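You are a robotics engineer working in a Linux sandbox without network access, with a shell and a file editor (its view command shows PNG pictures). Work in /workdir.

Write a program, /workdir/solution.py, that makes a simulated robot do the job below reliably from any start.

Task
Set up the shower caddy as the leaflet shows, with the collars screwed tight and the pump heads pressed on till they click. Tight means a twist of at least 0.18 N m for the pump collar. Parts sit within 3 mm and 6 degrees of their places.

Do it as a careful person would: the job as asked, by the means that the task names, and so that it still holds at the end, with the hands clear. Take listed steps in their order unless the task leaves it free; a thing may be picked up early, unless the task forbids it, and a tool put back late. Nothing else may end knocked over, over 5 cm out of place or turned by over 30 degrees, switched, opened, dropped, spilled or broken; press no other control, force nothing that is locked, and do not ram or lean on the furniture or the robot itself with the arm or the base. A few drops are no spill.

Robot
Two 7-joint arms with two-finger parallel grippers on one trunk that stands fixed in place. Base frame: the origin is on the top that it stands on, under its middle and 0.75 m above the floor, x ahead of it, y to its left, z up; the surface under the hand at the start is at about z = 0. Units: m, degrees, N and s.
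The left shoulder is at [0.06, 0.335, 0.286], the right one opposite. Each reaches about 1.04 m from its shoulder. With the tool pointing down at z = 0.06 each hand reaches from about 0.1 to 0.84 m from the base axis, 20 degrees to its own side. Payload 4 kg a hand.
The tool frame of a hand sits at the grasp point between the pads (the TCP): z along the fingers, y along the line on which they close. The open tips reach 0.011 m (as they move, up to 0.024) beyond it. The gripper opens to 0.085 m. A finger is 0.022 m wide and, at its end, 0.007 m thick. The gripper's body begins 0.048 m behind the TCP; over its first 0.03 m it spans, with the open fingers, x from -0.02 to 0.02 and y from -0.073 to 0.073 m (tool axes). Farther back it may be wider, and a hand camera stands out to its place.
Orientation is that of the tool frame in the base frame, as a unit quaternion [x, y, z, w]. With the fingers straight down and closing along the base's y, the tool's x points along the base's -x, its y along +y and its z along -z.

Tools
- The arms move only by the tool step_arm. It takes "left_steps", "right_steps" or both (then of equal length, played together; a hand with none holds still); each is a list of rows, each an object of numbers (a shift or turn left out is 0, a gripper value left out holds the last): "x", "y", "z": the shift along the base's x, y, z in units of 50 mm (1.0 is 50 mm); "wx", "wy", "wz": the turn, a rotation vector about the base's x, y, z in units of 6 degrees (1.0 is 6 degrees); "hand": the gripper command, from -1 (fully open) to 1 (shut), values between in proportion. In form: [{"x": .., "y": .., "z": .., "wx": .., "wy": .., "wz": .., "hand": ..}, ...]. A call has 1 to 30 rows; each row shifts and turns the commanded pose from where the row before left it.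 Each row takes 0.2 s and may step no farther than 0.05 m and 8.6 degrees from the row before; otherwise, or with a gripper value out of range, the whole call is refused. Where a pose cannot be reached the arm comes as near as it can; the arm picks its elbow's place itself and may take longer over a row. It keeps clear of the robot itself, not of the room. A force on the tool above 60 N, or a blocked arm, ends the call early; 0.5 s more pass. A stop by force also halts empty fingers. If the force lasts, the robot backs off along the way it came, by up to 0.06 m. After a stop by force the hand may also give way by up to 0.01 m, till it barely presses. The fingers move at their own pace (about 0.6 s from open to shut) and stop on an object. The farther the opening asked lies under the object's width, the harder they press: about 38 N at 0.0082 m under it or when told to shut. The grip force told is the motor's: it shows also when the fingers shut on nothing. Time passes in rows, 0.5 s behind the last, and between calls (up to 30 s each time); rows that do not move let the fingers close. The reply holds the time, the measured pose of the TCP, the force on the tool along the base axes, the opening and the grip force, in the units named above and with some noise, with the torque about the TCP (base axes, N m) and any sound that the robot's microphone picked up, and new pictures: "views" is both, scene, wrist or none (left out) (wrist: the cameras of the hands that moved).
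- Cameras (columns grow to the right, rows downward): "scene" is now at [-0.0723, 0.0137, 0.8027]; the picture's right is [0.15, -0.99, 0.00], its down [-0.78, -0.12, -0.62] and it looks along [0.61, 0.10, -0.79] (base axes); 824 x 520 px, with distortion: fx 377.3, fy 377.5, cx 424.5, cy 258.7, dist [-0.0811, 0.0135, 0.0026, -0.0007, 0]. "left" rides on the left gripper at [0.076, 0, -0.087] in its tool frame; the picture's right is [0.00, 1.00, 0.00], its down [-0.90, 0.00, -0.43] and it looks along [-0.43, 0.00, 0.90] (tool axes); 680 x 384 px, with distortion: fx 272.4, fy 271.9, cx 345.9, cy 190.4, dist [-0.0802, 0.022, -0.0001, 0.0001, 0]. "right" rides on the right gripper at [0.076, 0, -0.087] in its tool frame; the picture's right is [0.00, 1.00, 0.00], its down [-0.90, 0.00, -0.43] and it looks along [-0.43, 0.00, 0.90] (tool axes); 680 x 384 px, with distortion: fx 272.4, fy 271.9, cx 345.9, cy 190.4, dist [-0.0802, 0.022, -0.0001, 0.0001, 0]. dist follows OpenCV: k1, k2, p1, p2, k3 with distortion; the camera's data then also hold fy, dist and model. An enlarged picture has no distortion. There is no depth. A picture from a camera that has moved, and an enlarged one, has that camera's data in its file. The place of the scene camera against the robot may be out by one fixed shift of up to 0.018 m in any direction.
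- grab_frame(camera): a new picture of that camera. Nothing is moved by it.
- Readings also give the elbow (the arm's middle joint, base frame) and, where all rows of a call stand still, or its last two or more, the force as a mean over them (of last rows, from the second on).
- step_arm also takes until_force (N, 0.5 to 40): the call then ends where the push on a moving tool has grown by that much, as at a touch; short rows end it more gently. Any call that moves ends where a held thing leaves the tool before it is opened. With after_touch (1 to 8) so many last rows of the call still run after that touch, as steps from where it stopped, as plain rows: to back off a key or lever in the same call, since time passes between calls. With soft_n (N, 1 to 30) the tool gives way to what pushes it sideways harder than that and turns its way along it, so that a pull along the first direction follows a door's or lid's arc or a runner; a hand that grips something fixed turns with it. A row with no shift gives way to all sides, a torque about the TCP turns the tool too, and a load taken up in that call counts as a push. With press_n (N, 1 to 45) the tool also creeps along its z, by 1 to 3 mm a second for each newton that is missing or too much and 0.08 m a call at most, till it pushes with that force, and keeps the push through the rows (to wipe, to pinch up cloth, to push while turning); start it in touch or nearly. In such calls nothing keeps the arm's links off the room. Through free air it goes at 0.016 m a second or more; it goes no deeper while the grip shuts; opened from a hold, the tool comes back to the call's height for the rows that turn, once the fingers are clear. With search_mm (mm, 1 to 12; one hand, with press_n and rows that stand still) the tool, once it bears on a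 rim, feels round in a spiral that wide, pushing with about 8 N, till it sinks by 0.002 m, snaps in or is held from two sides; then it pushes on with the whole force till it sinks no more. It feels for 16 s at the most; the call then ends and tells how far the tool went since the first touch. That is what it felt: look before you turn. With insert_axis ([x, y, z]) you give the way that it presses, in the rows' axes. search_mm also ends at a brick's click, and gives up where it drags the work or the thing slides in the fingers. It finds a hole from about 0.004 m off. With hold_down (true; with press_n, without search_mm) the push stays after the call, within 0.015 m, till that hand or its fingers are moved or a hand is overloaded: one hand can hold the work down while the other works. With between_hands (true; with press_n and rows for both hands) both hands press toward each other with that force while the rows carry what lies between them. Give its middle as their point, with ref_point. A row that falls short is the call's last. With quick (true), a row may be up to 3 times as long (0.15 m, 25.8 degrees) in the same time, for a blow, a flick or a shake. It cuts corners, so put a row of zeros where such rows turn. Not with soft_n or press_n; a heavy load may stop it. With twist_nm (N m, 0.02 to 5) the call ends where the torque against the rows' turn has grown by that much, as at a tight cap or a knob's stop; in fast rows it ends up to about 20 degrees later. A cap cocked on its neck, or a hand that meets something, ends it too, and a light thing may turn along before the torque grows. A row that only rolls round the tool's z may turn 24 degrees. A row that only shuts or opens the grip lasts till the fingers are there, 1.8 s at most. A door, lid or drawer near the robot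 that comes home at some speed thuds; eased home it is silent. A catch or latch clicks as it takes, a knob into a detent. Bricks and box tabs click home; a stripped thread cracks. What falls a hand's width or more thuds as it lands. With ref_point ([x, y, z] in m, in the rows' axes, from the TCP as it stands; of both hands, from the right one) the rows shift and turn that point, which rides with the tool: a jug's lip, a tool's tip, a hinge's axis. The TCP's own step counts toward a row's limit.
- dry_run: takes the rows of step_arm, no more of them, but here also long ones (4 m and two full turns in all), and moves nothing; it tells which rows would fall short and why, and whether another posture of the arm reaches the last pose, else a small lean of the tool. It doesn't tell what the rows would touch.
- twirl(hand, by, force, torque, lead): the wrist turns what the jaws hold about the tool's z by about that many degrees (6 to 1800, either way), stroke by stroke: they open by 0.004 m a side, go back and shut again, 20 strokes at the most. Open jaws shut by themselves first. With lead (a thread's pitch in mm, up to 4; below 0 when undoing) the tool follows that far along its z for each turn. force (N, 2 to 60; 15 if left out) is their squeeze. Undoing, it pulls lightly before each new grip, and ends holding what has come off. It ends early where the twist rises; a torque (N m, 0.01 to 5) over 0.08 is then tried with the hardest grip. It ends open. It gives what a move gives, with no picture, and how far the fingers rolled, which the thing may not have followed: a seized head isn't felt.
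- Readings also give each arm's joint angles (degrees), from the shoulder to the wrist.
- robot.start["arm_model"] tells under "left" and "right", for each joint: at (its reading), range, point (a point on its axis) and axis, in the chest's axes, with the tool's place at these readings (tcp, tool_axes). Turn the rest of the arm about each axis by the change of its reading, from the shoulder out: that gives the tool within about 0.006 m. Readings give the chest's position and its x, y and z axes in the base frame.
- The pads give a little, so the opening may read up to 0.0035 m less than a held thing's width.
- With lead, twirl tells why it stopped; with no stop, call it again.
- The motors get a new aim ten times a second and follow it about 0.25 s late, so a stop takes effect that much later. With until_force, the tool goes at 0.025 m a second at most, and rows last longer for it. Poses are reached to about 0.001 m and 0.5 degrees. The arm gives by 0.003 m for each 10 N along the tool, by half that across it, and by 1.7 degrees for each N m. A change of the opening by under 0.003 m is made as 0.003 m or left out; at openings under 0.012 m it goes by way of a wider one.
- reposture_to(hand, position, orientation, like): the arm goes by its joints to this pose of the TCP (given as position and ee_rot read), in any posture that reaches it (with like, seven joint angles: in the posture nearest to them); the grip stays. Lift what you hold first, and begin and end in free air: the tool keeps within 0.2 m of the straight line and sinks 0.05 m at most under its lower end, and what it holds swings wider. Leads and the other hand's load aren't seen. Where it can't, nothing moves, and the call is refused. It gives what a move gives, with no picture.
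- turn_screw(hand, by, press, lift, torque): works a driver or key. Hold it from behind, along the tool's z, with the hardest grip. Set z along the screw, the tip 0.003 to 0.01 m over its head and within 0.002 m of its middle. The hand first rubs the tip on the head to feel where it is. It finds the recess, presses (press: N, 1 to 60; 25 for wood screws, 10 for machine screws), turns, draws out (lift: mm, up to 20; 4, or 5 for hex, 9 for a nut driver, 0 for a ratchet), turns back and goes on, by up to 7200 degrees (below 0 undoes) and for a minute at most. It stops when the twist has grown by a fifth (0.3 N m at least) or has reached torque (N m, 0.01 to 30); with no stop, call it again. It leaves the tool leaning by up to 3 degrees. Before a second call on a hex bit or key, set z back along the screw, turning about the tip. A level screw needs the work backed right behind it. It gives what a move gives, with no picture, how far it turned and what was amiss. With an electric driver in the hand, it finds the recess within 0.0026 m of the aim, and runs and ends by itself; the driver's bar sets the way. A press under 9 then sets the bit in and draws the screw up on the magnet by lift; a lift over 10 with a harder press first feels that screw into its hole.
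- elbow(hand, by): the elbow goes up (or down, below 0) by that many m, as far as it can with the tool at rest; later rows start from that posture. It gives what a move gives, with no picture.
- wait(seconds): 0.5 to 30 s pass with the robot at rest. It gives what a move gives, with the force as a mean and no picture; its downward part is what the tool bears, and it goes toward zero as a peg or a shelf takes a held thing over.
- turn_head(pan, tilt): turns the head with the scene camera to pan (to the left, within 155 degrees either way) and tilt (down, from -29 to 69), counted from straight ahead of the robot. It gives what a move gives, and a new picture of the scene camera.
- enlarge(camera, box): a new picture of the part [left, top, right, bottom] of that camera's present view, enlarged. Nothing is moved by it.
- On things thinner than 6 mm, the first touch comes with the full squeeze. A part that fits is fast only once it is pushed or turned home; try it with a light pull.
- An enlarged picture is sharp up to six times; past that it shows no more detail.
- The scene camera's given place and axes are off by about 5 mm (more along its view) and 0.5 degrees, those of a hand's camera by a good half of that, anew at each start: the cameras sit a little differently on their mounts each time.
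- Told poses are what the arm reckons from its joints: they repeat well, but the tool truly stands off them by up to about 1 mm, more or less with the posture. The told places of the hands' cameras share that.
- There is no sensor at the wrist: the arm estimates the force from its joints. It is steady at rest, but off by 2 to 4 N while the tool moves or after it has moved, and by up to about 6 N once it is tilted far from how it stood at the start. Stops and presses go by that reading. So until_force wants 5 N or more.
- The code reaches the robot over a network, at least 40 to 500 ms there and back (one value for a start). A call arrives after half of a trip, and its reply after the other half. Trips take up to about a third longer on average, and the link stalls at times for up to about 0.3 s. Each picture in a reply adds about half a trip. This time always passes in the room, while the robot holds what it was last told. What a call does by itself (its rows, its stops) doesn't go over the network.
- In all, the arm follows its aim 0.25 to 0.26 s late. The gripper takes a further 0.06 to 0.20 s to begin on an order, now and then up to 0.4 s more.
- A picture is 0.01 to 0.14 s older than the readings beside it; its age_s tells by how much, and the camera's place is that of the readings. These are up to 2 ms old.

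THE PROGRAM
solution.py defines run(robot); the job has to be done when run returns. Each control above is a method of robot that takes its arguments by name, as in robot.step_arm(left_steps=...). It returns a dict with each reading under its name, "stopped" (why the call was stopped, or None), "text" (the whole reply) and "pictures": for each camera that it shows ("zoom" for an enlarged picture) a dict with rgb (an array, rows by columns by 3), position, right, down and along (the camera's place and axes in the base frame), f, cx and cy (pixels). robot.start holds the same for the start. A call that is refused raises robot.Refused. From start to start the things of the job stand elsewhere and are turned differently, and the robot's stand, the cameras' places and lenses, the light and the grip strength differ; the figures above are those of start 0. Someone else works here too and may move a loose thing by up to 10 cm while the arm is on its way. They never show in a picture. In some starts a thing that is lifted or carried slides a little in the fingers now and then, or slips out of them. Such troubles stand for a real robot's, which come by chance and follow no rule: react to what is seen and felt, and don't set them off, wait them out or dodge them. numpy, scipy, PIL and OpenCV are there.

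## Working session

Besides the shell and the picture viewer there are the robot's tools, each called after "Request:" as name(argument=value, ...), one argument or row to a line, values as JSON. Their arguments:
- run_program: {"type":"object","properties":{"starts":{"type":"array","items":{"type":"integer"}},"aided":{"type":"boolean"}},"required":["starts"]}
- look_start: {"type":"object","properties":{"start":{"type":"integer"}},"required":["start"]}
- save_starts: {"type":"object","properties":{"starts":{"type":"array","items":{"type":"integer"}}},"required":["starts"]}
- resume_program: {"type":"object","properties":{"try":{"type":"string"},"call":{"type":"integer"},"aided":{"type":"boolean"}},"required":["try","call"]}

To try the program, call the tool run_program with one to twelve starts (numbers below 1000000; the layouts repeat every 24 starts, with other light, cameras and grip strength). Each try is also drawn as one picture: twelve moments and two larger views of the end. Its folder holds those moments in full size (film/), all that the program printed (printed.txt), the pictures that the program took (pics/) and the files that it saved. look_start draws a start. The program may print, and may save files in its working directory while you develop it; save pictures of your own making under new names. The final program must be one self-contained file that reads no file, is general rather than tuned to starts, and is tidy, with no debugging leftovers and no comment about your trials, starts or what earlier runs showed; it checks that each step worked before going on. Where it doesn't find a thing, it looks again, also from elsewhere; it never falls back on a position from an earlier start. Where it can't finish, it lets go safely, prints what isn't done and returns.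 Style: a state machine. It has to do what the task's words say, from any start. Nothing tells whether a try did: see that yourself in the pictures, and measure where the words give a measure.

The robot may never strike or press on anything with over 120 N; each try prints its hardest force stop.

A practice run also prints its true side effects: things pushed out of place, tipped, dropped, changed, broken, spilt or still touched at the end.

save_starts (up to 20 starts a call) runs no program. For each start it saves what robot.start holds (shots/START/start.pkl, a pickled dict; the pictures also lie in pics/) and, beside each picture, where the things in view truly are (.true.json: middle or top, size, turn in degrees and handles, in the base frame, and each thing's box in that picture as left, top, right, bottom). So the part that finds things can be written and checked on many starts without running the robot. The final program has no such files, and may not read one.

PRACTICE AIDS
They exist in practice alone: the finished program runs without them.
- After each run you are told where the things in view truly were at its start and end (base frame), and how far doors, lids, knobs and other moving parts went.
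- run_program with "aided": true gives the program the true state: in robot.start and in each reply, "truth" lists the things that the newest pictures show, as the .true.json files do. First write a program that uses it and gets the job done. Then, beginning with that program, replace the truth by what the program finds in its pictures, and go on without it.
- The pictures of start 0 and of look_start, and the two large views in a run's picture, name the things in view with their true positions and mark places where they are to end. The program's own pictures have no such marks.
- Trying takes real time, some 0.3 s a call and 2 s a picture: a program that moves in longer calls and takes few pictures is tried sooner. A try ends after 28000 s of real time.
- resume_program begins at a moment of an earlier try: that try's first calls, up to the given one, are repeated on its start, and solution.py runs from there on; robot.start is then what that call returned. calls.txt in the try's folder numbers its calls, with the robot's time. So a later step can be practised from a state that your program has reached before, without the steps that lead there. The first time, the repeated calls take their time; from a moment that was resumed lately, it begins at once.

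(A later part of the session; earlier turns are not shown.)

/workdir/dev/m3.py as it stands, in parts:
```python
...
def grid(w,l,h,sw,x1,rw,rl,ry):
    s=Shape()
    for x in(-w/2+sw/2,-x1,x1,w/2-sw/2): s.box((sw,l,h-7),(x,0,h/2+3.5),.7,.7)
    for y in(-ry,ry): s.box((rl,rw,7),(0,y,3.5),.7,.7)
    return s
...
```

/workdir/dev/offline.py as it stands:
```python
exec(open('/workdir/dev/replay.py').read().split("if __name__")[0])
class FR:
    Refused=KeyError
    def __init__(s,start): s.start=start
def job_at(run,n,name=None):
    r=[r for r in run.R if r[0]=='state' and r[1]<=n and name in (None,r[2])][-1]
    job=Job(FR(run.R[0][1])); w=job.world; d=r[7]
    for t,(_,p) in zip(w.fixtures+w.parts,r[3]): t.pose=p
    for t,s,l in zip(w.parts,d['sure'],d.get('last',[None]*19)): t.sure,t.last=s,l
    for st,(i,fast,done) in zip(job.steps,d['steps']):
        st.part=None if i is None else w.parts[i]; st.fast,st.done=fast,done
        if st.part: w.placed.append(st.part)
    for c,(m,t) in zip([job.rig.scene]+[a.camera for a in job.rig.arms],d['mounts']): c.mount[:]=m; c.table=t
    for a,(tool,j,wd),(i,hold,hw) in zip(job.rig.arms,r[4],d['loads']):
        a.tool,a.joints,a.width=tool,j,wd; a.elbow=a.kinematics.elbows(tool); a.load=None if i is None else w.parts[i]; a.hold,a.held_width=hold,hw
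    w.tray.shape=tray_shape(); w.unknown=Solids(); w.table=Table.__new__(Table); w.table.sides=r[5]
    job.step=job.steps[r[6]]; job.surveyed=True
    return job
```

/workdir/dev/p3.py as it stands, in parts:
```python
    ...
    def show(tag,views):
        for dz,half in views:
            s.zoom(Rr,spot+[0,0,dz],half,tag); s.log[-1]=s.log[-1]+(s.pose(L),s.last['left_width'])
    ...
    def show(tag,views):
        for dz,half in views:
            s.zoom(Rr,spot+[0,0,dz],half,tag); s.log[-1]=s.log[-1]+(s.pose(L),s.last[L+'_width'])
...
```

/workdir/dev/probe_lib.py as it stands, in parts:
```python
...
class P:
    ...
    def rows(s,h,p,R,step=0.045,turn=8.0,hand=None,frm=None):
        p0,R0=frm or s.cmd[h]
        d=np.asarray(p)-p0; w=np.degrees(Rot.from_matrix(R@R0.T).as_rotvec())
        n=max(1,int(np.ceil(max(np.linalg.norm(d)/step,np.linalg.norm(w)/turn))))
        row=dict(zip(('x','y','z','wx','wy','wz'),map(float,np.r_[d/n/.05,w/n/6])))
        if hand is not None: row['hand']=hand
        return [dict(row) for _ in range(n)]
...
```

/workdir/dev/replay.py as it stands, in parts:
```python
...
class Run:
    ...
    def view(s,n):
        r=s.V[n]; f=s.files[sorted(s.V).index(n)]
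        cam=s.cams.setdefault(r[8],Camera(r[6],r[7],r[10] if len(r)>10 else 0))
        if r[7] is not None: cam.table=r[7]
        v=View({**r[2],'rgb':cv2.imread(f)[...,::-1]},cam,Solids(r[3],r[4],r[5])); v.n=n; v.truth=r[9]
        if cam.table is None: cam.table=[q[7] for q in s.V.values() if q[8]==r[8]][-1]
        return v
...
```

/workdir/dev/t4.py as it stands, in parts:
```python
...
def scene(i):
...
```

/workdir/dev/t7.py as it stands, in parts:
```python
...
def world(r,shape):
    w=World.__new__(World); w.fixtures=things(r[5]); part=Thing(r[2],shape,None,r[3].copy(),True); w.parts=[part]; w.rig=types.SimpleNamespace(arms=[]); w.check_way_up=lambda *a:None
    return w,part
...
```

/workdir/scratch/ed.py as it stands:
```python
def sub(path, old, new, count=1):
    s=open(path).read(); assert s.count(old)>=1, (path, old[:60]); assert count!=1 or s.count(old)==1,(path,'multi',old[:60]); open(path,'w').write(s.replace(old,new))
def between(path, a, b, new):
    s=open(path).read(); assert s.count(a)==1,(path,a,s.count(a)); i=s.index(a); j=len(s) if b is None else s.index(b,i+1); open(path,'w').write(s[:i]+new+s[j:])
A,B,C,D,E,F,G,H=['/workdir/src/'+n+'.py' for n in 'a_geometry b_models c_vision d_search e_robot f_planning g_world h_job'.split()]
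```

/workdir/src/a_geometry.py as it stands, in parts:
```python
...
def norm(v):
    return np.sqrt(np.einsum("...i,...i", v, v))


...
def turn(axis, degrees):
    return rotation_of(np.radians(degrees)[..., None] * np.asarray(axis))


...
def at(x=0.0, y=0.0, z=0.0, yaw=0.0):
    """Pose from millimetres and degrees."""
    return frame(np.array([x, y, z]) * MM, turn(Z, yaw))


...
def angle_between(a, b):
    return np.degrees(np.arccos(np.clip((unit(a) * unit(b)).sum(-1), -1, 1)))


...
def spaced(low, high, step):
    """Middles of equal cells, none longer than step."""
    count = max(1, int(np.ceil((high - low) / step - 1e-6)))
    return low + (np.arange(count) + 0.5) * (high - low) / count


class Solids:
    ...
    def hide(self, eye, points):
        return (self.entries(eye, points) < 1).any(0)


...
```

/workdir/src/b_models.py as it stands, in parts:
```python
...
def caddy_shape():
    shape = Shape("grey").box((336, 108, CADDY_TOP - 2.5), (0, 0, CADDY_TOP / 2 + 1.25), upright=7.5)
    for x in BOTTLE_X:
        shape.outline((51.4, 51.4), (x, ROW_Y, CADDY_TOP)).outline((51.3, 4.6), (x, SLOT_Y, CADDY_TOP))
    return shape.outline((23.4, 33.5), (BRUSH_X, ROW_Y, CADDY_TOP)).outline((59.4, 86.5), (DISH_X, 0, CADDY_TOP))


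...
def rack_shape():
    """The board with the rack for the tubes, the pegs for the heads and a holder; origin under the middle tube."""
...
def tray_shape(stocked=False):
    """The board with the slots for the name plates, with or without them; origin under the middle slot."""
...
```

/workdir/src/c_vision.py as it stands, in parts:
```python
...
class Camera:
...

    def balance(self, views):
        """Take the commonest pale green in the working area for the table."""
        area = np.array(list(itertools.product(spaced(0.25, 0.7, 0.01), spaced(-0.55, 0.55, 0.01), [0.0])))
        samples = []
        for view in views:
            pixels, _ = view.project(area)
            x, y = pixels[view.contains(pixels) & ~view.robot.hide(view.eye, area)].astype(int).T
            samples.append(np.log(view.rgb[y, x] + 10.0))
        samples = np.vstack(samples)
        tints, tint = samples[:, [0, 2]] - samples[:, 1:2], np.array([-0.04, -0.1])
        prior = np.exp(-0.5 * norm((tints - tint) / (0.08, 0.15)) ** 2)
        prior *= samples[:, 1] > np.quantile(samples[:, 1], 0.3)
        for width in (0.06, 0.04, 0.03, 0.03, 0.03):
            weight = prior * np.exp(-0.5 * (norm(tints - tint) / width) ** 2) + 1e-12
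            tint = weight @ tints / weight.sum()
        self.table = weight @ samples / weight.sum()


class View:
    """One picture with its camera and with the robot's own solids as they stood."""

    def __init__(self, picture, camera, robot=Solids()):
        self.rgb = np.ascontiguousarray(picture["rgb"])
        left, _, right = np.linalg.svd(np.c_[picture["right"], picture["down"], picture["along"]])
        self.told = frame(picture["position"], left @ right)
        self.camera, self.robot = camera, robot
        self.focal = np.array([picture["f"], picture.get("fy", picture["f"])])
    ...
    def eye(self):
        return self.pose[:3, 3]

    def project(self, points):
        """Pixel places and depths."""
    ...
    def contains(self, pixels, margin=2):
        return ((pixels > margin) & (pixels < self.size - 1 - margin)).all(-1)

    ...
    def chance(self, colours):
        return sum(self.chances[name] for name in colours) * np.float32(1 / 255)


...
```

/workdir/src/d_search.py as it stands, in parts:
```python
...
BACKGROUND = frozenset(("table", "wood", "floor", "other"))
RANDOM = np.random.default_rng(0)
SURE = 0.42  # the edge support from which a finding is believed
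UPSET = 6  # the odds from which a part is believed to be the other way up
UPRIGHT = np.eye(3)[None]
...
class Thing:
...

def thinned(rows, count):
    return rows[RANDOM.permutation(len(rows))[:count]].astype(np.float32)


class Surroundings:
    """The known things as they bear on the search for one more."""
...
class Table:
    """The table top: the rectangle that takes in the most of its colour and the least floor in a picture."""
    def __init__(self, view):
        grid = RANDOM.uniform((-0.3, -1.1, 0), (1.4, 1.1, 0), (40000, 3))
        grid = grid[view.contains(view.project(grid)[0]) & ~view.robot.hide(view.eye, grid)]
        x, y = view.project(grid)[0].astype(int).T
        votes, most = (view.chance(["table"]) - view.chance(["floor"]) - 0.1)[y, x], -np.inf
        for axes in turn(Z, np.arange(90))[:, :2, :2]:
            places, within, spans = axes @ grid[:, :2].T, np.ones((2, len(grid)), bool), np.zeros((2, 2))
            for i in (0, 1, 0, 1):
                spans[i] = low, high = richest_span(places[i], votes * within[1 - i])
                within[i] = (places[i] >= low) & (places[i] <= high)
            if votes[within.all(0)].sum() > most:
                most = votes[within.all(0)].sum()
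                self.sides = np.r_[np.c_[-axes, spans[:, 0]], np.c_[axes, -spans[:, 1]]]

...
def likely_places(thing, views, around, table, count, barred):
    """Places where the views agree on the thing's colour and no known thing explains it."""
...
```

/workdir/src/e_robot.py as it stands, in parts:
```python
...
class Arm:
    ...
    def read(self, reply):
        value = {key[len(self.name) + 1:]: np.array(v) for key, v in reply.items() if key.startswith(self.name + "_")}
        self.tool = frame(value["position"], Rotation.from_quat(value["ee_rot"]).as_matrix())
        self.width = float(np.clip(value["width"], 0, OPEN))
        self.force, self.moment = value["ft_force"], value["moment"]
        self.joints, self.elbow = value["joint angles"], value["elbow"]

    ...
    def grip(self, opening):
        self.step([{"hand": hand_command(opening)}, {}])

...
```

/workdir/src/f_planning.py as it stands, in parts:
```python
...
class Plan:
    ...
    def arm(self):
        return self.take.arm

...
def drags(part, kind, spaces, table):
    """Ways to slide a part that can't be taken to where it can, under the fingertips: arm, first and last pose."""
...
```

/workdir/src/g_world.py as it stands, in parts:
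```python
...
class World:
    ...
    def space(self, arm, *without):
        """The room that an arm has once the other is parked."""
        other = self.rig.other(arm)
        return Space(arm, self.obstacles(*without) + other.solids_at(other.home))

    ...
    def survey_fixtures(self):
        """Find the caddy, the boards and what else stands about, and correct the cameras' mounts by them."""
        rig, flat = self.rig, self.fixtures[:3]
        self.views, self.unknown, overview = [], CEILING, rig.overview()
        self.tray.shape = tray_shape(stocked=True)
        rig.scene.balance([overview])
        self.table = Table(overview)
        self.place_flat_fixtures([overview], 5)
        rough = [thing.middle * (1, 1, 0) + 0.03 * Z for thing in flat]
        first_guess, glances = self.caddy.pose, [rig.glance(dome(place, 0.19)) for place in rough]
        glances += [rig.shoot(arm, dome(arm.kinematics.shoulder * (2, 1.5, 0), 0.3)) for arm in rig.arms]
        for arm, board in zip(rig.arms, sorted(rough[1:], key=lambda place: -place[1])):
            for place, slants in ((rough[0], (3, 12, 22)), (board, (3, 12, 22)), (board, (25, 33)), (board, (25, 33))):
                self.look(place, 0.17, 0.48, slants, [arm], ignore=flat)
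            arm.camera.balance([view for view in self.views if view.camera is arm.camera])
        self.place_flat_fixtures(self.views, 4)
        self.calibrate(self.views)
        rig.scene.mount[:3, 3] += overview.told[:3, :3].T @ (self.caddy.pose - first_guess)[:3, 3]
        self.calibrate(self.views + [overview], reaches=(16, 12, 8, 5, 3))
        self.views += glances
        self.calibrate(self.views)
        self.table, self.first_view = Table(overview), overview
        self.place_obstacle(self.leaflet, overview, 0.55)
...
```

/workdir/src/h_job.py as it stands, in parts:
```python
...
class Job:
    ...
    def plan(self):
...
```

View /workdir/scratch/o.png

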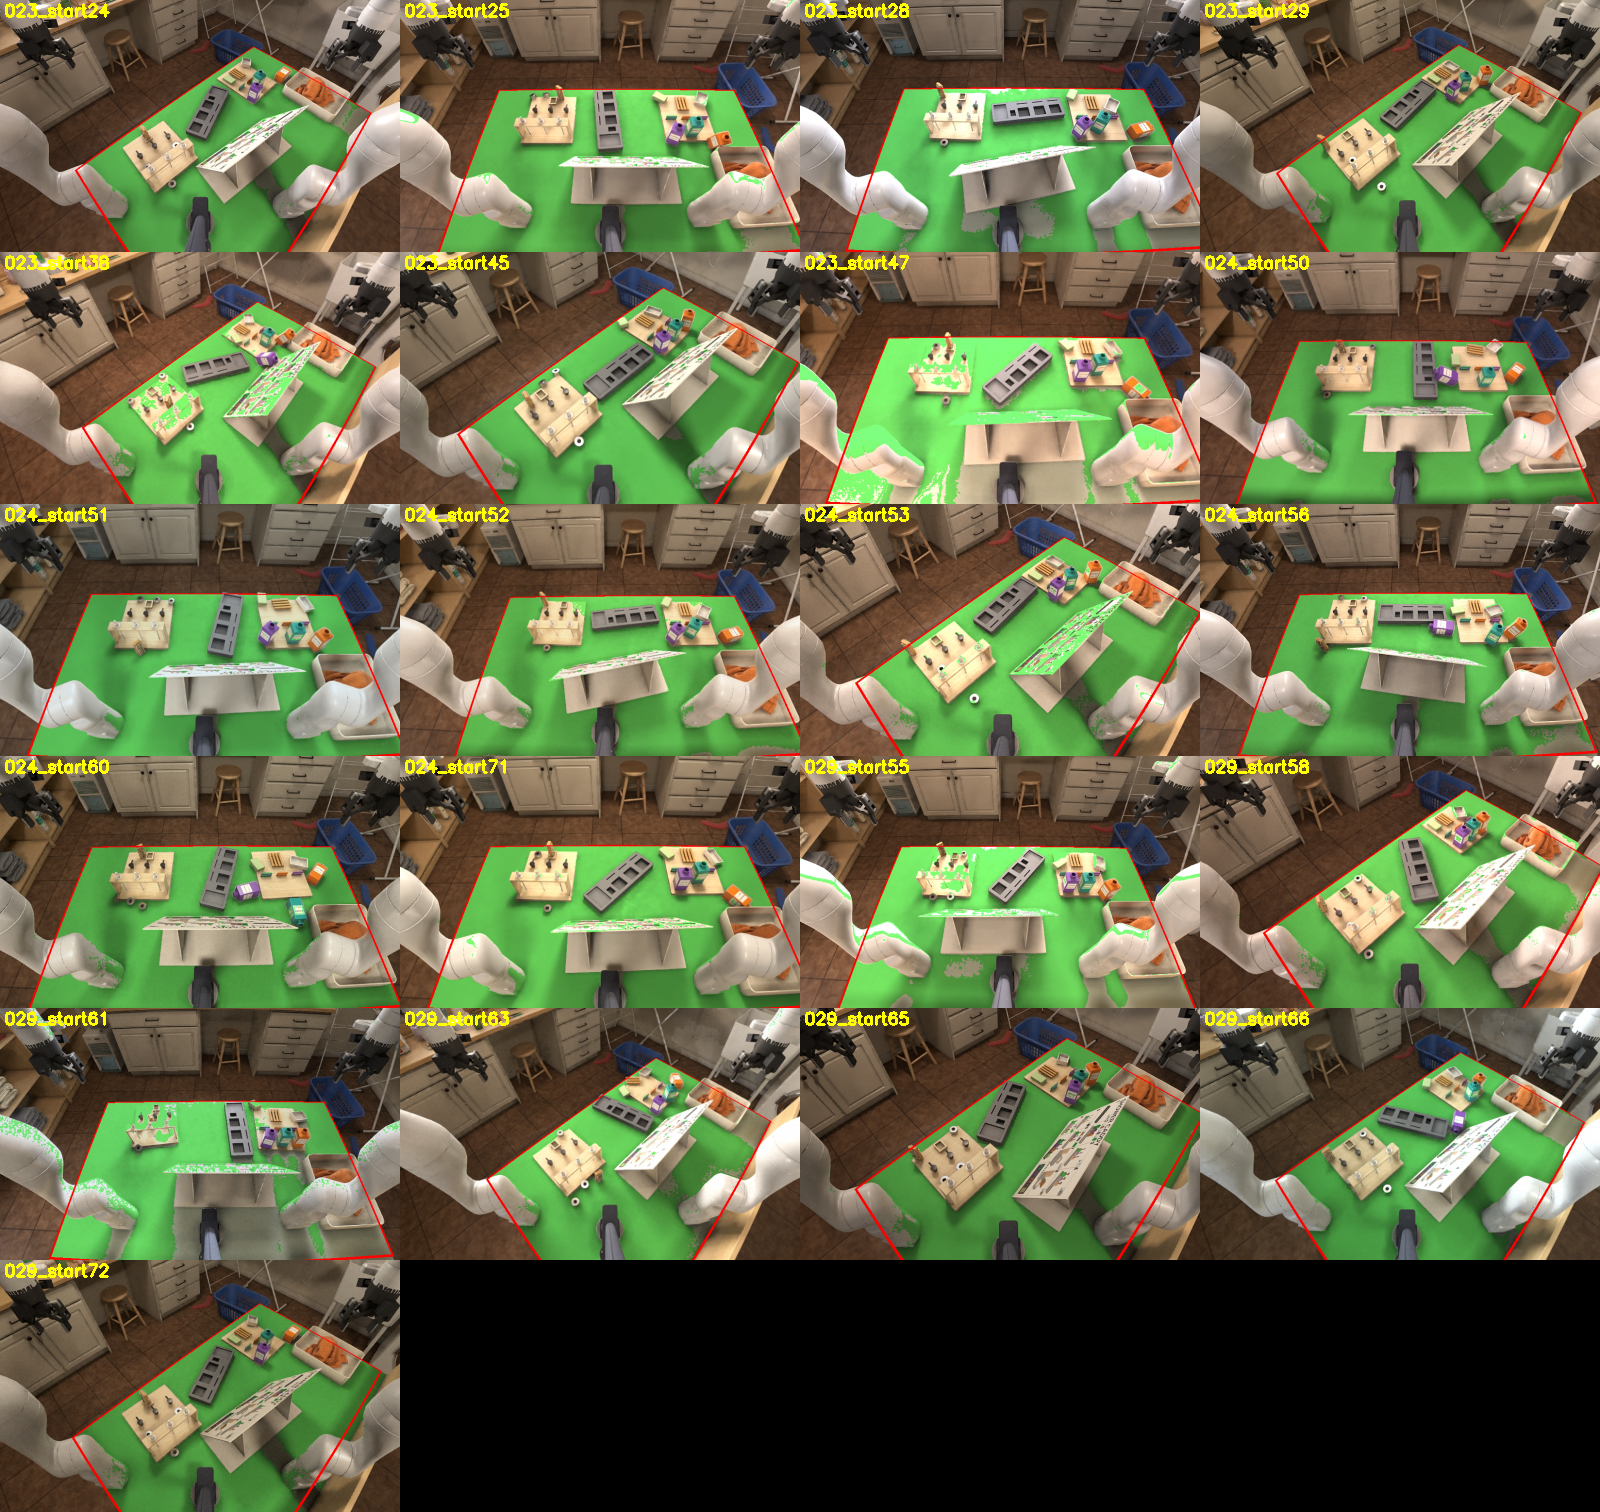

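```bash
cd /workdir && export OMP_NUM_THREADS=1 OPENBLAS_NUM_THREADS=1; grep -n "fixfind\|SETBACK" runs/029_start55/log.txt | cut -c1-170 | head -40; grep -n "grid" runs/029_start63/log.txt | cut -c1-150 | head -8; cat dev/hook.py | head -60
```

```text
4:[5 23s]   fixfind caddy [493.5, -60.1, 0.0] y-38.5 t0.0 p0.82 0s
5:[5 23s]   fixfind rack [416.4, 280.0, -0.0] y-2.1 t0.0 p0.51 0s
6:[5 23s]   fixfind tray [488.2, -365.4, 0.0] y-0.4 t0.0 p0.48 0s
15:[27 61s]   fixfind caddy [484.2, -64.8, -0.0] y-38.8 t0.0 p0.49 3s
16:[27 61s]   fixfind rack [400.8, 271.2, 0.0] y-1.5 t0.0 p0.52 4s
17:[27 61s]   fixfind tray [479.9, -370.3, -0.0] y-0.3 t0.0 p0.58 2s
18:[27 61s]   fixfind leaflet [297.2, 47.4, 0.0] y0.8 t0.0 p0.77 2s
19:[27 61s]   fixfind tub None
20:[27 61s] SETBACK teal bottle in survey : the tub is not to be seen
24:[32 78s]   fixfind caddy [482.8, -63.9, 0.0] y-38.1 t0.0 p0.82 0s
25:[32 78s]   fixfind rack [403.1, 275.6, -0.0] y-1.7 t0.0 p0.50 0s
26:[32 78s]   fixfind tray [479.7, -369.4, 0.0] y-0.1 t0.0 p0.48 0s
35:[54 116s]   fixfind caddy [482.6, -64.4, -0.0] y-38.1 t0.0 p0.81 4s
36:[54 116s]   fixfind rack [402.2, 274.2, -0.0] y-2.0 t0.0 p0.71 3s
37:[54 116s]   fixfind tray [479.4, -369.9, 0.0] y0.0 t0.0 p0.62 1s
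38:[54 116s]   fixfind leaflet [297.1, 47.0, 0.0] y0.8 t0.0 p0.78 4s
39:[54 116s]   fixfind tub None
40:[54 116s] SETBACK teal bottle in survey : the tub is not to be seen
44:[59 132s]   fixfind caddy [483.1, -63.9, 0.0] y-38.1 t0.0 p0.82 0s
45:[59 132s]   fixfind rack [403.2, 275.4, -0.0] y-1.7 t0.0 p0.50 0s
46:[59 132s]   fixfind tray [519.9, -369.4, 0.0] y-180.0 t0.0 p0.35 0s
55:[81 170s]   fixfind caddy [482.9, -64.5, -0.0] y-38.1 t0.0 p0.81 1s
56:[81 170s]   fixfind rack [402.5, 273.9, -0.0] y-2.0 t0.0 p0.71 1s
57:[81 170s]   fixfind tray [479.5, -369.7, 0.0] y-0.0 t0.0 p0.63 1s
58:[81 170s]   fixfind leaflet [297.0, 47.1, 0.0] y0.8 t0.0 p0.78 2s
59:[81 170s]   fixfind tub None
60:[81 170s] SETBACK teal bottle in survey : the tub is not to be seen
64:[86 185s]   fixfind caddy [483.0, -64.0, 0.0] y-38.1 t0.0 p0.82 0s
65:[86 185s]   fixfind rack [403.3, 275.4, -0.0] y-1.8 t0.0 p0.50 0s
66:[86 185s]   fixfind tray [479.9, -369.4, 0.0] y-0.0 t0.0 p0.48 0s
75:[108 224s]   fixfind caddy [482.6, -64.7, -0.0] y-38.2 t0.0 p0.81 2s
76:[108 224s]   fixfind rack [402.5, 274.1, -0.0] y-2.0 t0.0 p0.71 1s
77:[108 224s]   fixfind tray None
78:[108 224s] SETBACK teal bottle in survey : the tray is not to be seen
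82:[113 236s]   fixfind caddy [483.0, -64.0, 0.0] y-38.1 t0.0 p0.82 0s
83:[113 236s]   fixfind rack [403.3, 275.4, -0.0] y-1.8 t0.0 p0.50 0s
84:[113 236s]   fixfind tray [479.8, -369.4, 0.0] y-0.0 t0.0 p0.48 0s
93:[135 275s]   fixfind caddy [482.5, -64.3, -0.0] y-38.2 t0.0 p0.81 2s
94:[135 275s]   fixfind rack [402.5, 274.1, -0.0] y-2.0 t0.0 p0.71 1s
95:[135 275s]   fixfind tray None
38:[40 112s]   note grid [841.0, -162.2, 12.0] y179.2 t0.0 p0.63 c0.52 s2.93 TRUE[-0.0, 0.2, 0.5] t0 y179.0
219:[303 980s]   sight grid #[301, 302, 303] d[0.1, 0.3, 0.2] r[0.4, 0.0, 0.4] p0.83 (0.82:1.2/0.00:0.0/0.82:1.2) c0.71 TRUE[-0.1, -0.0, 0.3] t0 y179.
350:[505 1391s] SETBACK grid in plan : there is no way to move it
355:[513 1410s]   note grid [841.0, -162.2, 12.0] y179.2 t0.0 p0.74 c0.68 s3.21 TRUE[-0.0, 0.2, 0.5] t0 y179.0
356:[513 1410s]   SOUGHT grid True 19s
357:[513 1410s] SETBACK grid in plan : there is no way to move it
361:[518 1426s]   note grid [841.0, -162.2, 12.0] y-0.8 t0.0 p0.72 c0.69 s3.48 TRUE[-0.0, 0.2, 0.5] t0 y179.0
362:[518 1426s]   SOUGHT grid True 15s


# ---- development logging (not part of the final program)
import pickle as _pickle, time as _time, traceback as _tb
_LOG = open('log.txt', 'w'); _REC = []; _ST = dict(n=0, t=0, truth=None, t0=_time.time())
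def _log(*a):
    print(f"[{_ST['n']} {_ST['t']:.0f}s]", *a, file=_LOG, flush=True)
def _p(p):
    return 'None' if p is None else f"{(p[:3,3]*1000).round(1).tolist()} y{heading(p[:3,0]):.1f} t{angle_between(p[:3,2],Z):.1f}"
def _r(v, k=1): return np.round(v, k).tolist()
class _Spy:
    def __init__(s, robot): s._r = robot; s.start = robot.start; s.Refused = robot.Refused
    def __getattr__(s, name):
        f = getattr(s._r, name)
        def call(**k):
            try: r = f(**k)
            except s._r.Refused as e:
                _log('REFUSED', name, e); raise
            _ST['last'] = r; _ST['n'] += 1; _ST['t'] = r.get('t', _ST['t'])
            for pic in r.get('pictures', {}).values(): pic['n'] = _ST['n']
            if r.get('truth'): _ST['truth'] = r['truth']
            extra = [l for l in r['text'].split('\n') if l and not l.startswith(('t:', 'left_', 'right_', 'chest', 'head pan', 'truth', 'left joints allow', 'right joints allow', 'stops so far'))] if name not in ('enlarge', 'grab_frame', 'turn_head') else []
            if r.get('stopped') or extra or name in ('elbow', 'reposture_to'):
                h = k.get('hand') or ('left' if 'left_steps' in k else 'right')
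                _log('   ', name, h, {a: b for a, b in k.items() if not a.endswith('steps') and a not in ('hand', 'position', 'orientation', 'like')}, '|'.join(extra).replace('the force on the tool changed by as much as was asked; the commanded pose now lies on the row\'s line, as far along', 'FORCE')[:600], 'F', r.get(h + '_ft_force'), 'w', r.get(h + '_width'))
            return r
        return call
_view_init = View.__init__
def _vi(s, picture, camera, robot=Solids()):
    _view_init(s, picture, camera, robot); s.n = picture.get('n', 0)
    if s.n: _REC.append(('view', s.n, {k: v for k, v in picture.items() if k != 'rgb'}, robot.poses, robot.halves, robot.rounds, camera.mount, camera.table, id(camera), _ST['truth'], camera.slop))
View.__init__ = _vi
def _wrap(cls, name, after):
    f = getattr(cls, name)
    def g(s, *a, **k):
        t = _time.time(); r = f(s, *a, **k); after(s, r, _time.time() - t, *a, **k); return r
    g.__name__ = name; setattr(cls, name, g)
def _truth(thing, pose=None):
    if not _ST['truth'] or thing.pose is None: return ''
    m = apply(thing.pose if pose is None else pose, thing.shape.middle)
    c = [t for t in _ST['truth'] if thing.name.split()[-1] == t['name'].split()[-1] and norm(np.array(t['centre']) - m) < 0.03]
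    return f" TRUE{_r((np.array(c[0]['centre']) - m) * 1000)} t{c[0].get('tilt')} y{c[0].get('yaw')}" if c else ''
def _world(w): return [(t.name, None if t.pose is None else t.pose.copy()) for t in w.fixtures + w.parts]
def _sight(w, f, dt, thing, views, *a, **k):
    if 'quiet' in _ST: return _ST['quiet'].append(f)
    if thing.name == 'caddy' and a[0][0] == 5 and f.support < _ST['near'] + 0.08: return
    _ST['near'] = f.support
    d = difference(f.pose, thing.pose); sol = solids_of(w.others(thing))
    each = '/'.join('%.2f:%.1f' % edge_support(thing.shape, f.pose, [v], sol) for v in views)
    _log(f'  sight {thing.name} #{[v.n for v in views]} d{_r(d[:3]*1000)} r{_r(np.degrees(d[3:]))} p{f.support:.2f} ({each}) c{f.colour:.2f}{"" if f.fits else " UNFIT"}' + _truth(thing, f.pose))
    for v in views: _REC.append(('sight', v.n, thing.name, thing.pose.copy(), f.pose, [(t.name, t.pose.copy()) for t in w.others(thing)], a, k, [v.n for v in views]))
_wrap(World, 'sight', _sight)
_wrap(World, 'note', lambda w, r, dt, part, f: _log(f'  note {part.name}', f and f'{_p(f.pose)} p{f.support:.2f} c{f.colour:.2f} s{f.score:.2f}' + _truth(part)))
_wrap(World, 'look', lambda w, r, dt, m, *a, **k: _log(f'  look {_r(m,2)} #{w.views and w.views[-1].n} eye {w.views and _r(w.views[-1].eye,2)} {dt:.0f}s'))
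def _fix(w, r, dt):
    for t in w.fixtures: _log('  fixture', t.name, _p(t.pose), _truth(t))
    for c in [a.camera for a in w.rig.arms] + [w.rig.scene]: d = difference(c.mount, np.eye(4)); _log('  mount', _r(d[:3] * 1000), _r(np.degrees(d[3:]), 2))
_wrap(World, 'find_fixture', lambda w, f, dt, t, *a: _log(f'  fixfind {t.name}', f and f'{_p(f.pose)} p{f.support:.2f} {dt:.0f}s'))
_wrap(World, 'seek', lambda w, r, dt, part, *a: _log(f'  SOUGHT {part.name} {r} {dt:.0f}s'))
_wrap(World, 'survey_fixtures', _fix); _wrap(World, 'survey_parts', _fix)
```

```bash
cd /workdir && export OMP_NUM_THREADS=1 OPENBLAS_NUM_THREADS=1 && cat > scratch/s1.py <<'EOF'
exec(open('/workdir/dev/offline.py').read())
run=Run('029_start55'); 
ov=run.view(min(run.V)); T=Table(ov)
ns=[n for n in sorted(run.V) if 86<n<=108]
vs=[run.view(n) for n in ns]
print([(v.n,v.size.tolist(),v.eye.round(2).tolist()) for v in vs])
vs=[v for v in vs if v.eye[2]<0.7][2:]
tray=Thing('tray',tray_shape(stocked=True),UPRIGHT)
oth=[Thing('caddy',caddy_shape(),UPRIGHT,at(482.6,-64.7,0,-38.2)),Thing('rack',rack_shape(),UPRIGHT,at(402.5,274.1,0,-2))]
ar=Surroundings(tray.shape,oth)
print(np.round(likely_places(tray,vs,ar,T,6,nowhere),2))
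ims=[]
for v in vs:
    im=v.rgb[...,::-1].copy(); im[v.chance(['wood'])>0.5]//=np.array([1,2,2],np.uint8); im[v.chance(['table'])>0.5]//=np.array([2,1,2],np.uint8); ims.append(im); print(v.camera.table.round(2))
show(ims,[str(v.n) for v in vs],4,400)
EOF
python3 scratch/s1.py
cat > scratch/p7.py <<'EOF'
exec(open('/workdir/dev/offline.py').read())
import sys,time
run=Run(sys.argv[1]); job=job_at(run,int(sys.argv[2]),'plan'); job.world.table=Table(run.view(min(run.V))); t=time.time()
def mv(p): return f'{p.arm.name} cost {p.cost:.1f} lean {angle_between(p.take.tool[:3,2],-Z):.0f} w {p.take.grip.width*1000:.0f} open {p.take.opening} {"" if p.leave else "PICKUP"}' + (' THEN ' + mv(p.then) if p.then else '')
try: s=job.plan(); print(s,time.time()-t, mv(job.move) if job.move else '')
except Setback as e: print(e)
part=job.part; spaces={a:job.world.space(a,part) for a in job.rig.arms}; t=time.time()
d=next(drags(part,job.kinds[part.name],spaces,job.world.table),None); print(d and (d[0].name,(d[2]-d[1])[:3,3].round(3),angle_between(d[1][:3,2],-Z)),time.time()-t)
EOF
python3 scratch/p7.py 029_start63 505
```

```text
[(87, [824, 517], [-0.09, -0.01, 0.8]), (88, [824, 517], [-0.09, -0.01, 0.8]), (89, [824, 517], [-0.09, -0.01, 0.8]), (90, [680, 385], [0.48, 0.46, 0.5]), (91, [680, 385], [0.48, -0.46, 0.5]), (93, [680, 385], [0.48, -0.04, 0.51]), (95, [680, 385], [0.45, 0.19, 0.5]), (97, [680, 385], [0.54, 0.53, 0.43]), (99, [680, 385], [0.3, 0.44, 0.43]), (102, [680, 385], [0.51, -0.24, 0.48]), (104, [680, 385], [0.49, -0.35, 0.51]), (106, [680, 385], [0.45, -0.63, 0.43]), (108, [680, 385], [0.54, -0.11, 0.43])]
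[[ 0.47  0.15  0.02]
 [ 0.57 -0.45  0.02]
 [ 0.57  0.15  0.02]
 [ 0.35  0.35  0.02]
 [ 0.51  0.39  0.02]
 [ 0.35  0.25  0.02]]
[5.26 5.25 5.12]
[5.26 5.25 5.12]
[5.26 5.25 5.12]
[5.26 5.25 5.12]
[5.54 5.54 5.19]
[5.54 5.54 5.19]
[5.54 5.54 5.19]
[5.54 5.54 5.19]
State.DRAG 2.9969773292541504 
('right', array([-0.074, -0.031,  0.   ]), np.float64(19.999999999999993)) 0.2133784294128418
```

View /workdir/scratch/o.png

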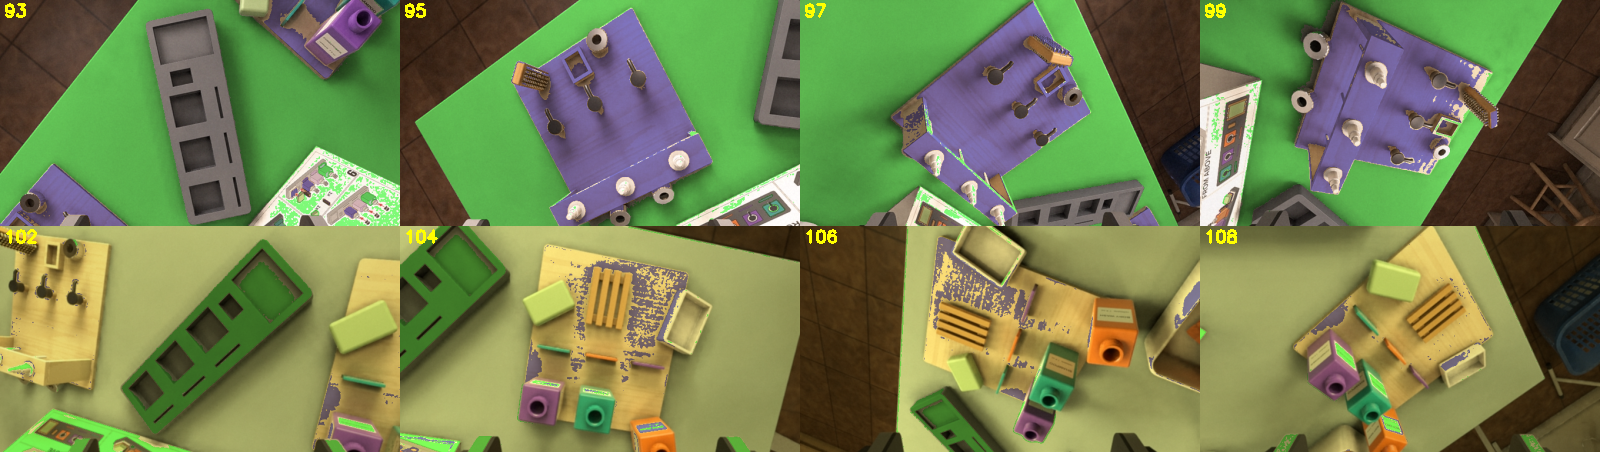

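```bash
cd /workdir && export OMP_NUM_THREADS=1 OPENBLAS_NUM_THREADS=1 && cat > scratch/s2.py <<'EOF'
exec(open('/workdir/dev/offline.py').read())
def samples(views,area):
    out=[]
    for view in views:
        pixels,_=view.project(area)
        x,y=pixels[view.contains(pixels)&~view.robot.hide(view.eye,area)].astype(int).T
        out.append(np.log(cv2.blur(view.rgb,(3,3))[y,x]+10.0))
    return np.vstack(out)
def mode(s):
    t=s[:,[0,2]]-s[:,1:2]; tr=thinned(t,400)
    w=np.exp(-0.5*(norm(t-tr[:,None])/0.03)**2); d=w.sum(1); b=d.argmax()
    far=norm(tr-tr[b])>0.09
    return w[b]@s/w[b].sum(), d[far].max(initial=0)/d[b], (tr[far][d[far].argmax()]-tr[b]).round(2)
area=np.array(list(itertools.product(spaced(0.1,0.7,0.01),spaced(-0.55,0.55,0.01),[0.0])))
f=lambda c:np.round([c[1],c[0]-c[1],c[2]-c[1]],2).tolist()
for s in sys.argv[1:]:
    run=Run(s); ns=[n for n in sorted(run.V) if n<=29][:14]; vs=[run.view(n) for n in ns]; ov=vs[0]
    ov.camera.balance([ov]); m,r,dd=mode(samples([ov],area))
    line=f'{s[4:]} scene {f(ov.camera.table)} d{f(m-ov.camera.table)} {r:.2f} {dd}'
    px=ov.project(area)[0]; x,y=np.clip(px,0,ov.size-1).astype(int).T; bare=area[(ov.chance(['table'])[y,x]>0.7)&~ov.robot.hide(ov.eye,area)]
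    for cam in {id(v.camera):v.camera for v in vs[4:]}.values():
        if cam is ov.camera: continue
        V=[v for v in vs if v.camera is cam]; cam.balance(V[1:]); m,r,dd=mode(samples(V[1:],bare)); line+=f' | {f(m)} d{f(m-cam.table)} {r:.2f}'
    print(line)
EOF
python3 scratch/s2.py $(ls runs | grep -E "^02[349]")
```

```text
start24 scene [5.19, 0.0, -0.11] d[-0.04, 0.0, -0.0] 0.31 [ 0.33 -0.19] | [5.14, 0.02, -0.12] d[-0.03, 0.0, -0.0] 0.12 | [5.02, -0.0, -0.11] d[-0.02, 0.0, -0.0] 0.05
start25 scene [5.36, 0.02, -0.12] d[-0.07, 0.0, -0.0] 0.22 [0.1 0. ] | [4.97, -0.03, -0.08] d[-0.04, 0.0, -0.0] 0.05 | [4.98, 0.04, -0.14] d[-0.04, 0.0, -0.0] 0.05
start28 scene [5.42, -0.04, -0.04] d[-0.07, 0.0, -0.01] 0.21 [0.05 0.08] | [5.11, -0.02, -0.07] d[-0.04, 0.0, -0.0] 0.06 | [5.11, -0.03, -0.07] d[-0.05, 0.0, -0.0] 0.02
start29 scene [5.18, 0.0, -0.16] d[-0.07, 0.0, -0.0] 0.33 [0.08 0.05] | [4.96, 0.0, -0.17] d[-0.03, -0.0, -0.0] 0.19 | [4.89, -0.02, -0.15] d[-0.01, -0.0, -0.0] 0.04
start38 scene [5.35, 0.03, -0.15] d[-0.06, 0.0, -0.0] 0.33 [ 0.34 -0.19] | [5.18, -0.02, -0.11] d[-0.04, -0.0, -0.0] 0.16 | [5.17, 0.04, -0.15] d[-0.01, 0.0, -0.0] 0.05
start45 scene [5.25, -0.02, -0.13] d[-0.05, 0.0, -0.0] 0.31 [ 0.32 -0.18] | [4.92, 0.02, -0.15] d[-0.03, 0.0, -0.0] 0.14 | [5.03, -0.05, -0.12] d[-0.02, -0.0, -0.0] 0.05
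start47 scene [5.53, 0.02, -0.1] d[-0.06, 0.01, -0.01] 0.37 [-0.03  0.08] | [4.78, 0.02, -0.12] d[-0.05, 0.0, -0.0] 0.21 | [4.97, -0.03, -0.1] d[-0.02, 0.0, -0.0] 0.06
start50 scene [5.21, 0.02, -0.11] d[-0.05, 0.0, -0.0] 0.28 [ 0.16 -0.13] | [5.07, -0.02, -0.1] d[-0.04, 0.0, -0.0] 0.05 | [5.16, -0.0, -0.13] d[-0.02, 0.0, -0.0] 0.06
start51 scene [5.25, -0.07, -0.08] d[-0.05, 0.0, -0.0] 0.24 [ 0.09 -0.  ] | [5.17, -0.01, -0.14] d[-0.04, 0.0, -0.0] 0.03 | [5.11, -0.02, -0.13] d[-0.02, 0.0, -0.0] 0.04
start52 scene [5.3, 0.02, -0.15] d[-0.06, 0.0, -0.0] 0.21 [ 0.09 -0.  ] | [5.21, -0.02, -0.12] d[-0.03, 0.0, -0.0] 0.05 | [5.12, 0.09, -0.2] d[-0.04, 0.0, -0.0] 0.03
start53 scene [5.31, 0.02, -0.14] d[-0.06, 0.0, -0.0] 0.28 [ 0.33 -0.18] | [5.22, 0.01, -0.16] d[-0.03, 0.0, -0.0] 0.07 | [5.16, 0.06, -0.17] d[-0.01, 0.0, -0.0] 0.03
start56 scene [5.33, 0.01, -0.11] d[-0.08, 0.0, -0.0] 0.27 [0.09 0.01] | [5.1, -0.02, -0.11] d[-0.05, 0.0, -0.0] 0.04 | [5.1, 0.01, -0.14] d[-0.03, 0.0, -0.0] 0.03
start60 scene [5.21, -0.03, -0.14] d[-0.05, 0.0, -0.0] 0.28 [ 0.15 -0.13] | [4.95, -0.04, -0.14] d[-0.05, 0.0, -0.0] 0.04 | [4.95, -0.01, -0.13] d[-0.02, 0.0, -0.0] 0.06
start71 scene [5.35, 0.01, -0.16] d[-0.06, 0.0, -0.0] 0.22 [0.09 0.  ] | [5.09, 0.06, -0.17] d[-0.04, 0.0, -0.0] 0.03 | [5.08, 0.01, -0.16] d[-0.04, 0.0, -0.0] 0.02
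start55 scene [5.5, 0.01, -0.12] d[-0.1, 0.0, -0.01] 0.23 [ 0.1  -0.03] | [5.22, 0.02, -0.12] d[-0.05, 0.0, -0.0] 0.12 | [5.17, -0.02, -0.48] d[-0.3, -0.02, -0.13] 0.08
start58 scene [5.29, 0.05, -0.15] d[-0.05, 0.0, -0.0] 0.35 [ 0.31 -0.17] | [5.12, -0.01, -0.14] d[-0.05, -0.0, -0.0] 0.10 | [4.94, -0.0, -0.13] d[-0.02, 0.0, -0.0] 0.05
start61 scene [5.39, -0.04, -0.04] d[-0.04, -0.0, -0.0] 0.27 [ 0.12 -0.1 ] | [5.3, -0.04, -0.09] d[-0.04, 0.0, -0.0] 0.13 | [5.32, -0.06, -0.08] d[0.0, -0.0, 0.0] 0.13
start63 scene [5.31, -0.0, -0.14] d[-0.06, 0.0, -0.0] 0.37 [ 0.34 -0.21] | [5.1, 0.01, -0.15] d[-0.05, 0.0, -0.0] 0.10 | [5.2, 0.02, -0.15] d[-0.01, 0.0, -0.0] 0.06
start65 scene [5.04, 0.02, -0.16] d[-0.06, 0.0, -0.0] 0.36 [0.06 0.07] | [5.13, 0.02, -0.17] d[-0.03, -0.0, -0.0] 0.07 | [5.1, 0.05, -0.17] d[-0.02, 0.0, -0.0] 0.03
start66 scene [5.21, -0.07, -0.11] d[-0.07, 0.0, -0.01] 0.44 [0.05 0.1 ] | [4.98, 0.0, -0.17] d[-0.05, 0.0, -0.01] 0.16 | [5.16, -0.04, -0.13] d[0.0, 0.0, -0.0] 0.05
start72 scene [5.05, 0.0, -0.17] d[-0.05, 0.0, -0.0] 0.31 [ 0.33 -0.18] | [5.09, 0.03, -0.19] d[-0.01, 0.0, -0.0] 0.05 | [5.02, 0.04, -0.19] d[-0.01, 0.0, -0.0] 0.03
```

```bash
cd /workdir/scratch && cat > e1.py <<'EOF'
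from ed import *
between(C,'    def balance(self, views):','class View:','''    def balance(self, views, area):
        """Learn the table's colour as the commonest tint at some points, most of which lie on bare table."""
        samples = []
        for view in views:
            pixels, _ = view.project(area)
            x, y = pixels[view.contains(pixels) & ~view.robot.hide(view.eye, area)].astype(int).T
            samples.append(np.log(cv2.blur(view.rgb, (3, 3))[y, x] + 10.0))
        samples = np.vstack(samples)
        tints = samples[:, [0, 2]] - samples[:, 1:2]
        weights = np.exp(-0.5 * (norm(tints - thinned(tints, 300)[:, None]) / 0.03) ** 2)
        weight = weights[weights.sum(1).argmax()]
        weight *= samples[:, 1] >= np.quantile(samples[weight > 0.5, 1], 0.25)  # leave out the shadows
        self.table = weight @ samples / weight.sum()


''')
sub(D,'''def thinned(rows, count):
    return rows[RANDOM.permutation(len(rows))[:count]].astype(np.float32)


''','')
sub(D,'RANDOM = np.random.default_rng(0)\n','')
sub(D,'''        for axes in turn(Z, np.arange(90))''','''        self.bare = thinned(grid[(votes > 0.6) & (norm(grid - 0.45 * X) < 0.6)], 3000)
        for axes in turn(Z, np.arange(90))''')
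sub(G,'rig.scene.balance([overview])','rig.scene.balance([overview], RANDOM.uniform((0.1, -0.55, 0), (0.7, 0.55, 0), (6000, 3)))')
sub(G,'if view.camera is arm.camera])','if view.camera is arm.camera], self.table.bare)')
EOF
python3 e1.py; cd ..; sed -n 1,60p src/a_geometry.py
```

```text
import contextlib
import enum
import functools
import heapq
import itertools
from dataclasses import dataclass, field, replace

import cv2
import numpy as np
from scipy.spatial import ConvexHull
from scipy.spatial.transform import Rotation


# ----------------------------------------------------------------- geometry

MM = 0.001
X, Y, Z = np.eye(3)


def norm(v):
    return np.sqrt(np.einsum("...i,...i", v, v))


def unit(v):
    return v / np.maximum(norm(v), 1e-12)[..., None]


def rotation_of(vector):
    """Rotation matrix, or a stack of them, from rotation vectors."""
    return Rotation.from_rotvec(vector.reshape(-1, 3)).as_matrix().reshape(vector.shape + (3,))


def turn(axis, degrees):
    return rotation_of(np.radians(degrees)[..., None] * np.asarray(axis))


def frame(position=(0, 0, 0), rotation=np.eye(3)):
    """Pose as a 4 x 4 matrix; stacks of positions and rotations give a stack."""
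    position, rotation = np.asarray(position, float), np.asarray(rotation, float)
    pose = np.zeros(np.broadcast_shapes(position.shape[:-1], rotation.shape[:-2]) + (4, 4))
    pose[..., :3, :3], pose[..., :3, 3], pose[..., 3, 3] = rotation, position, 1
    return pose


def at(x=0.0, y=0.0, z=0.0, yaw=0.0):
    """Pose from millimetres and degrees."""
    return frame(np.array([x, y, z]) * MM, turn(Z, yaw))


def inverse(pose):
    back = np.swapaxes(pose[..., :3, :3], -1, -2)
    return frame(-(back @ pose[..., :3, 3:])[..., 0], back)


def spin(pose, vectors):
    return vectors @ np.swapaxes(pose[..., :3, :3], -1, -2)


def apply(pose, points):
    return spin(pose, points) + (pose[..., None, :3, 3] if pose.ndim > 2 else pose[:3, 3])
```

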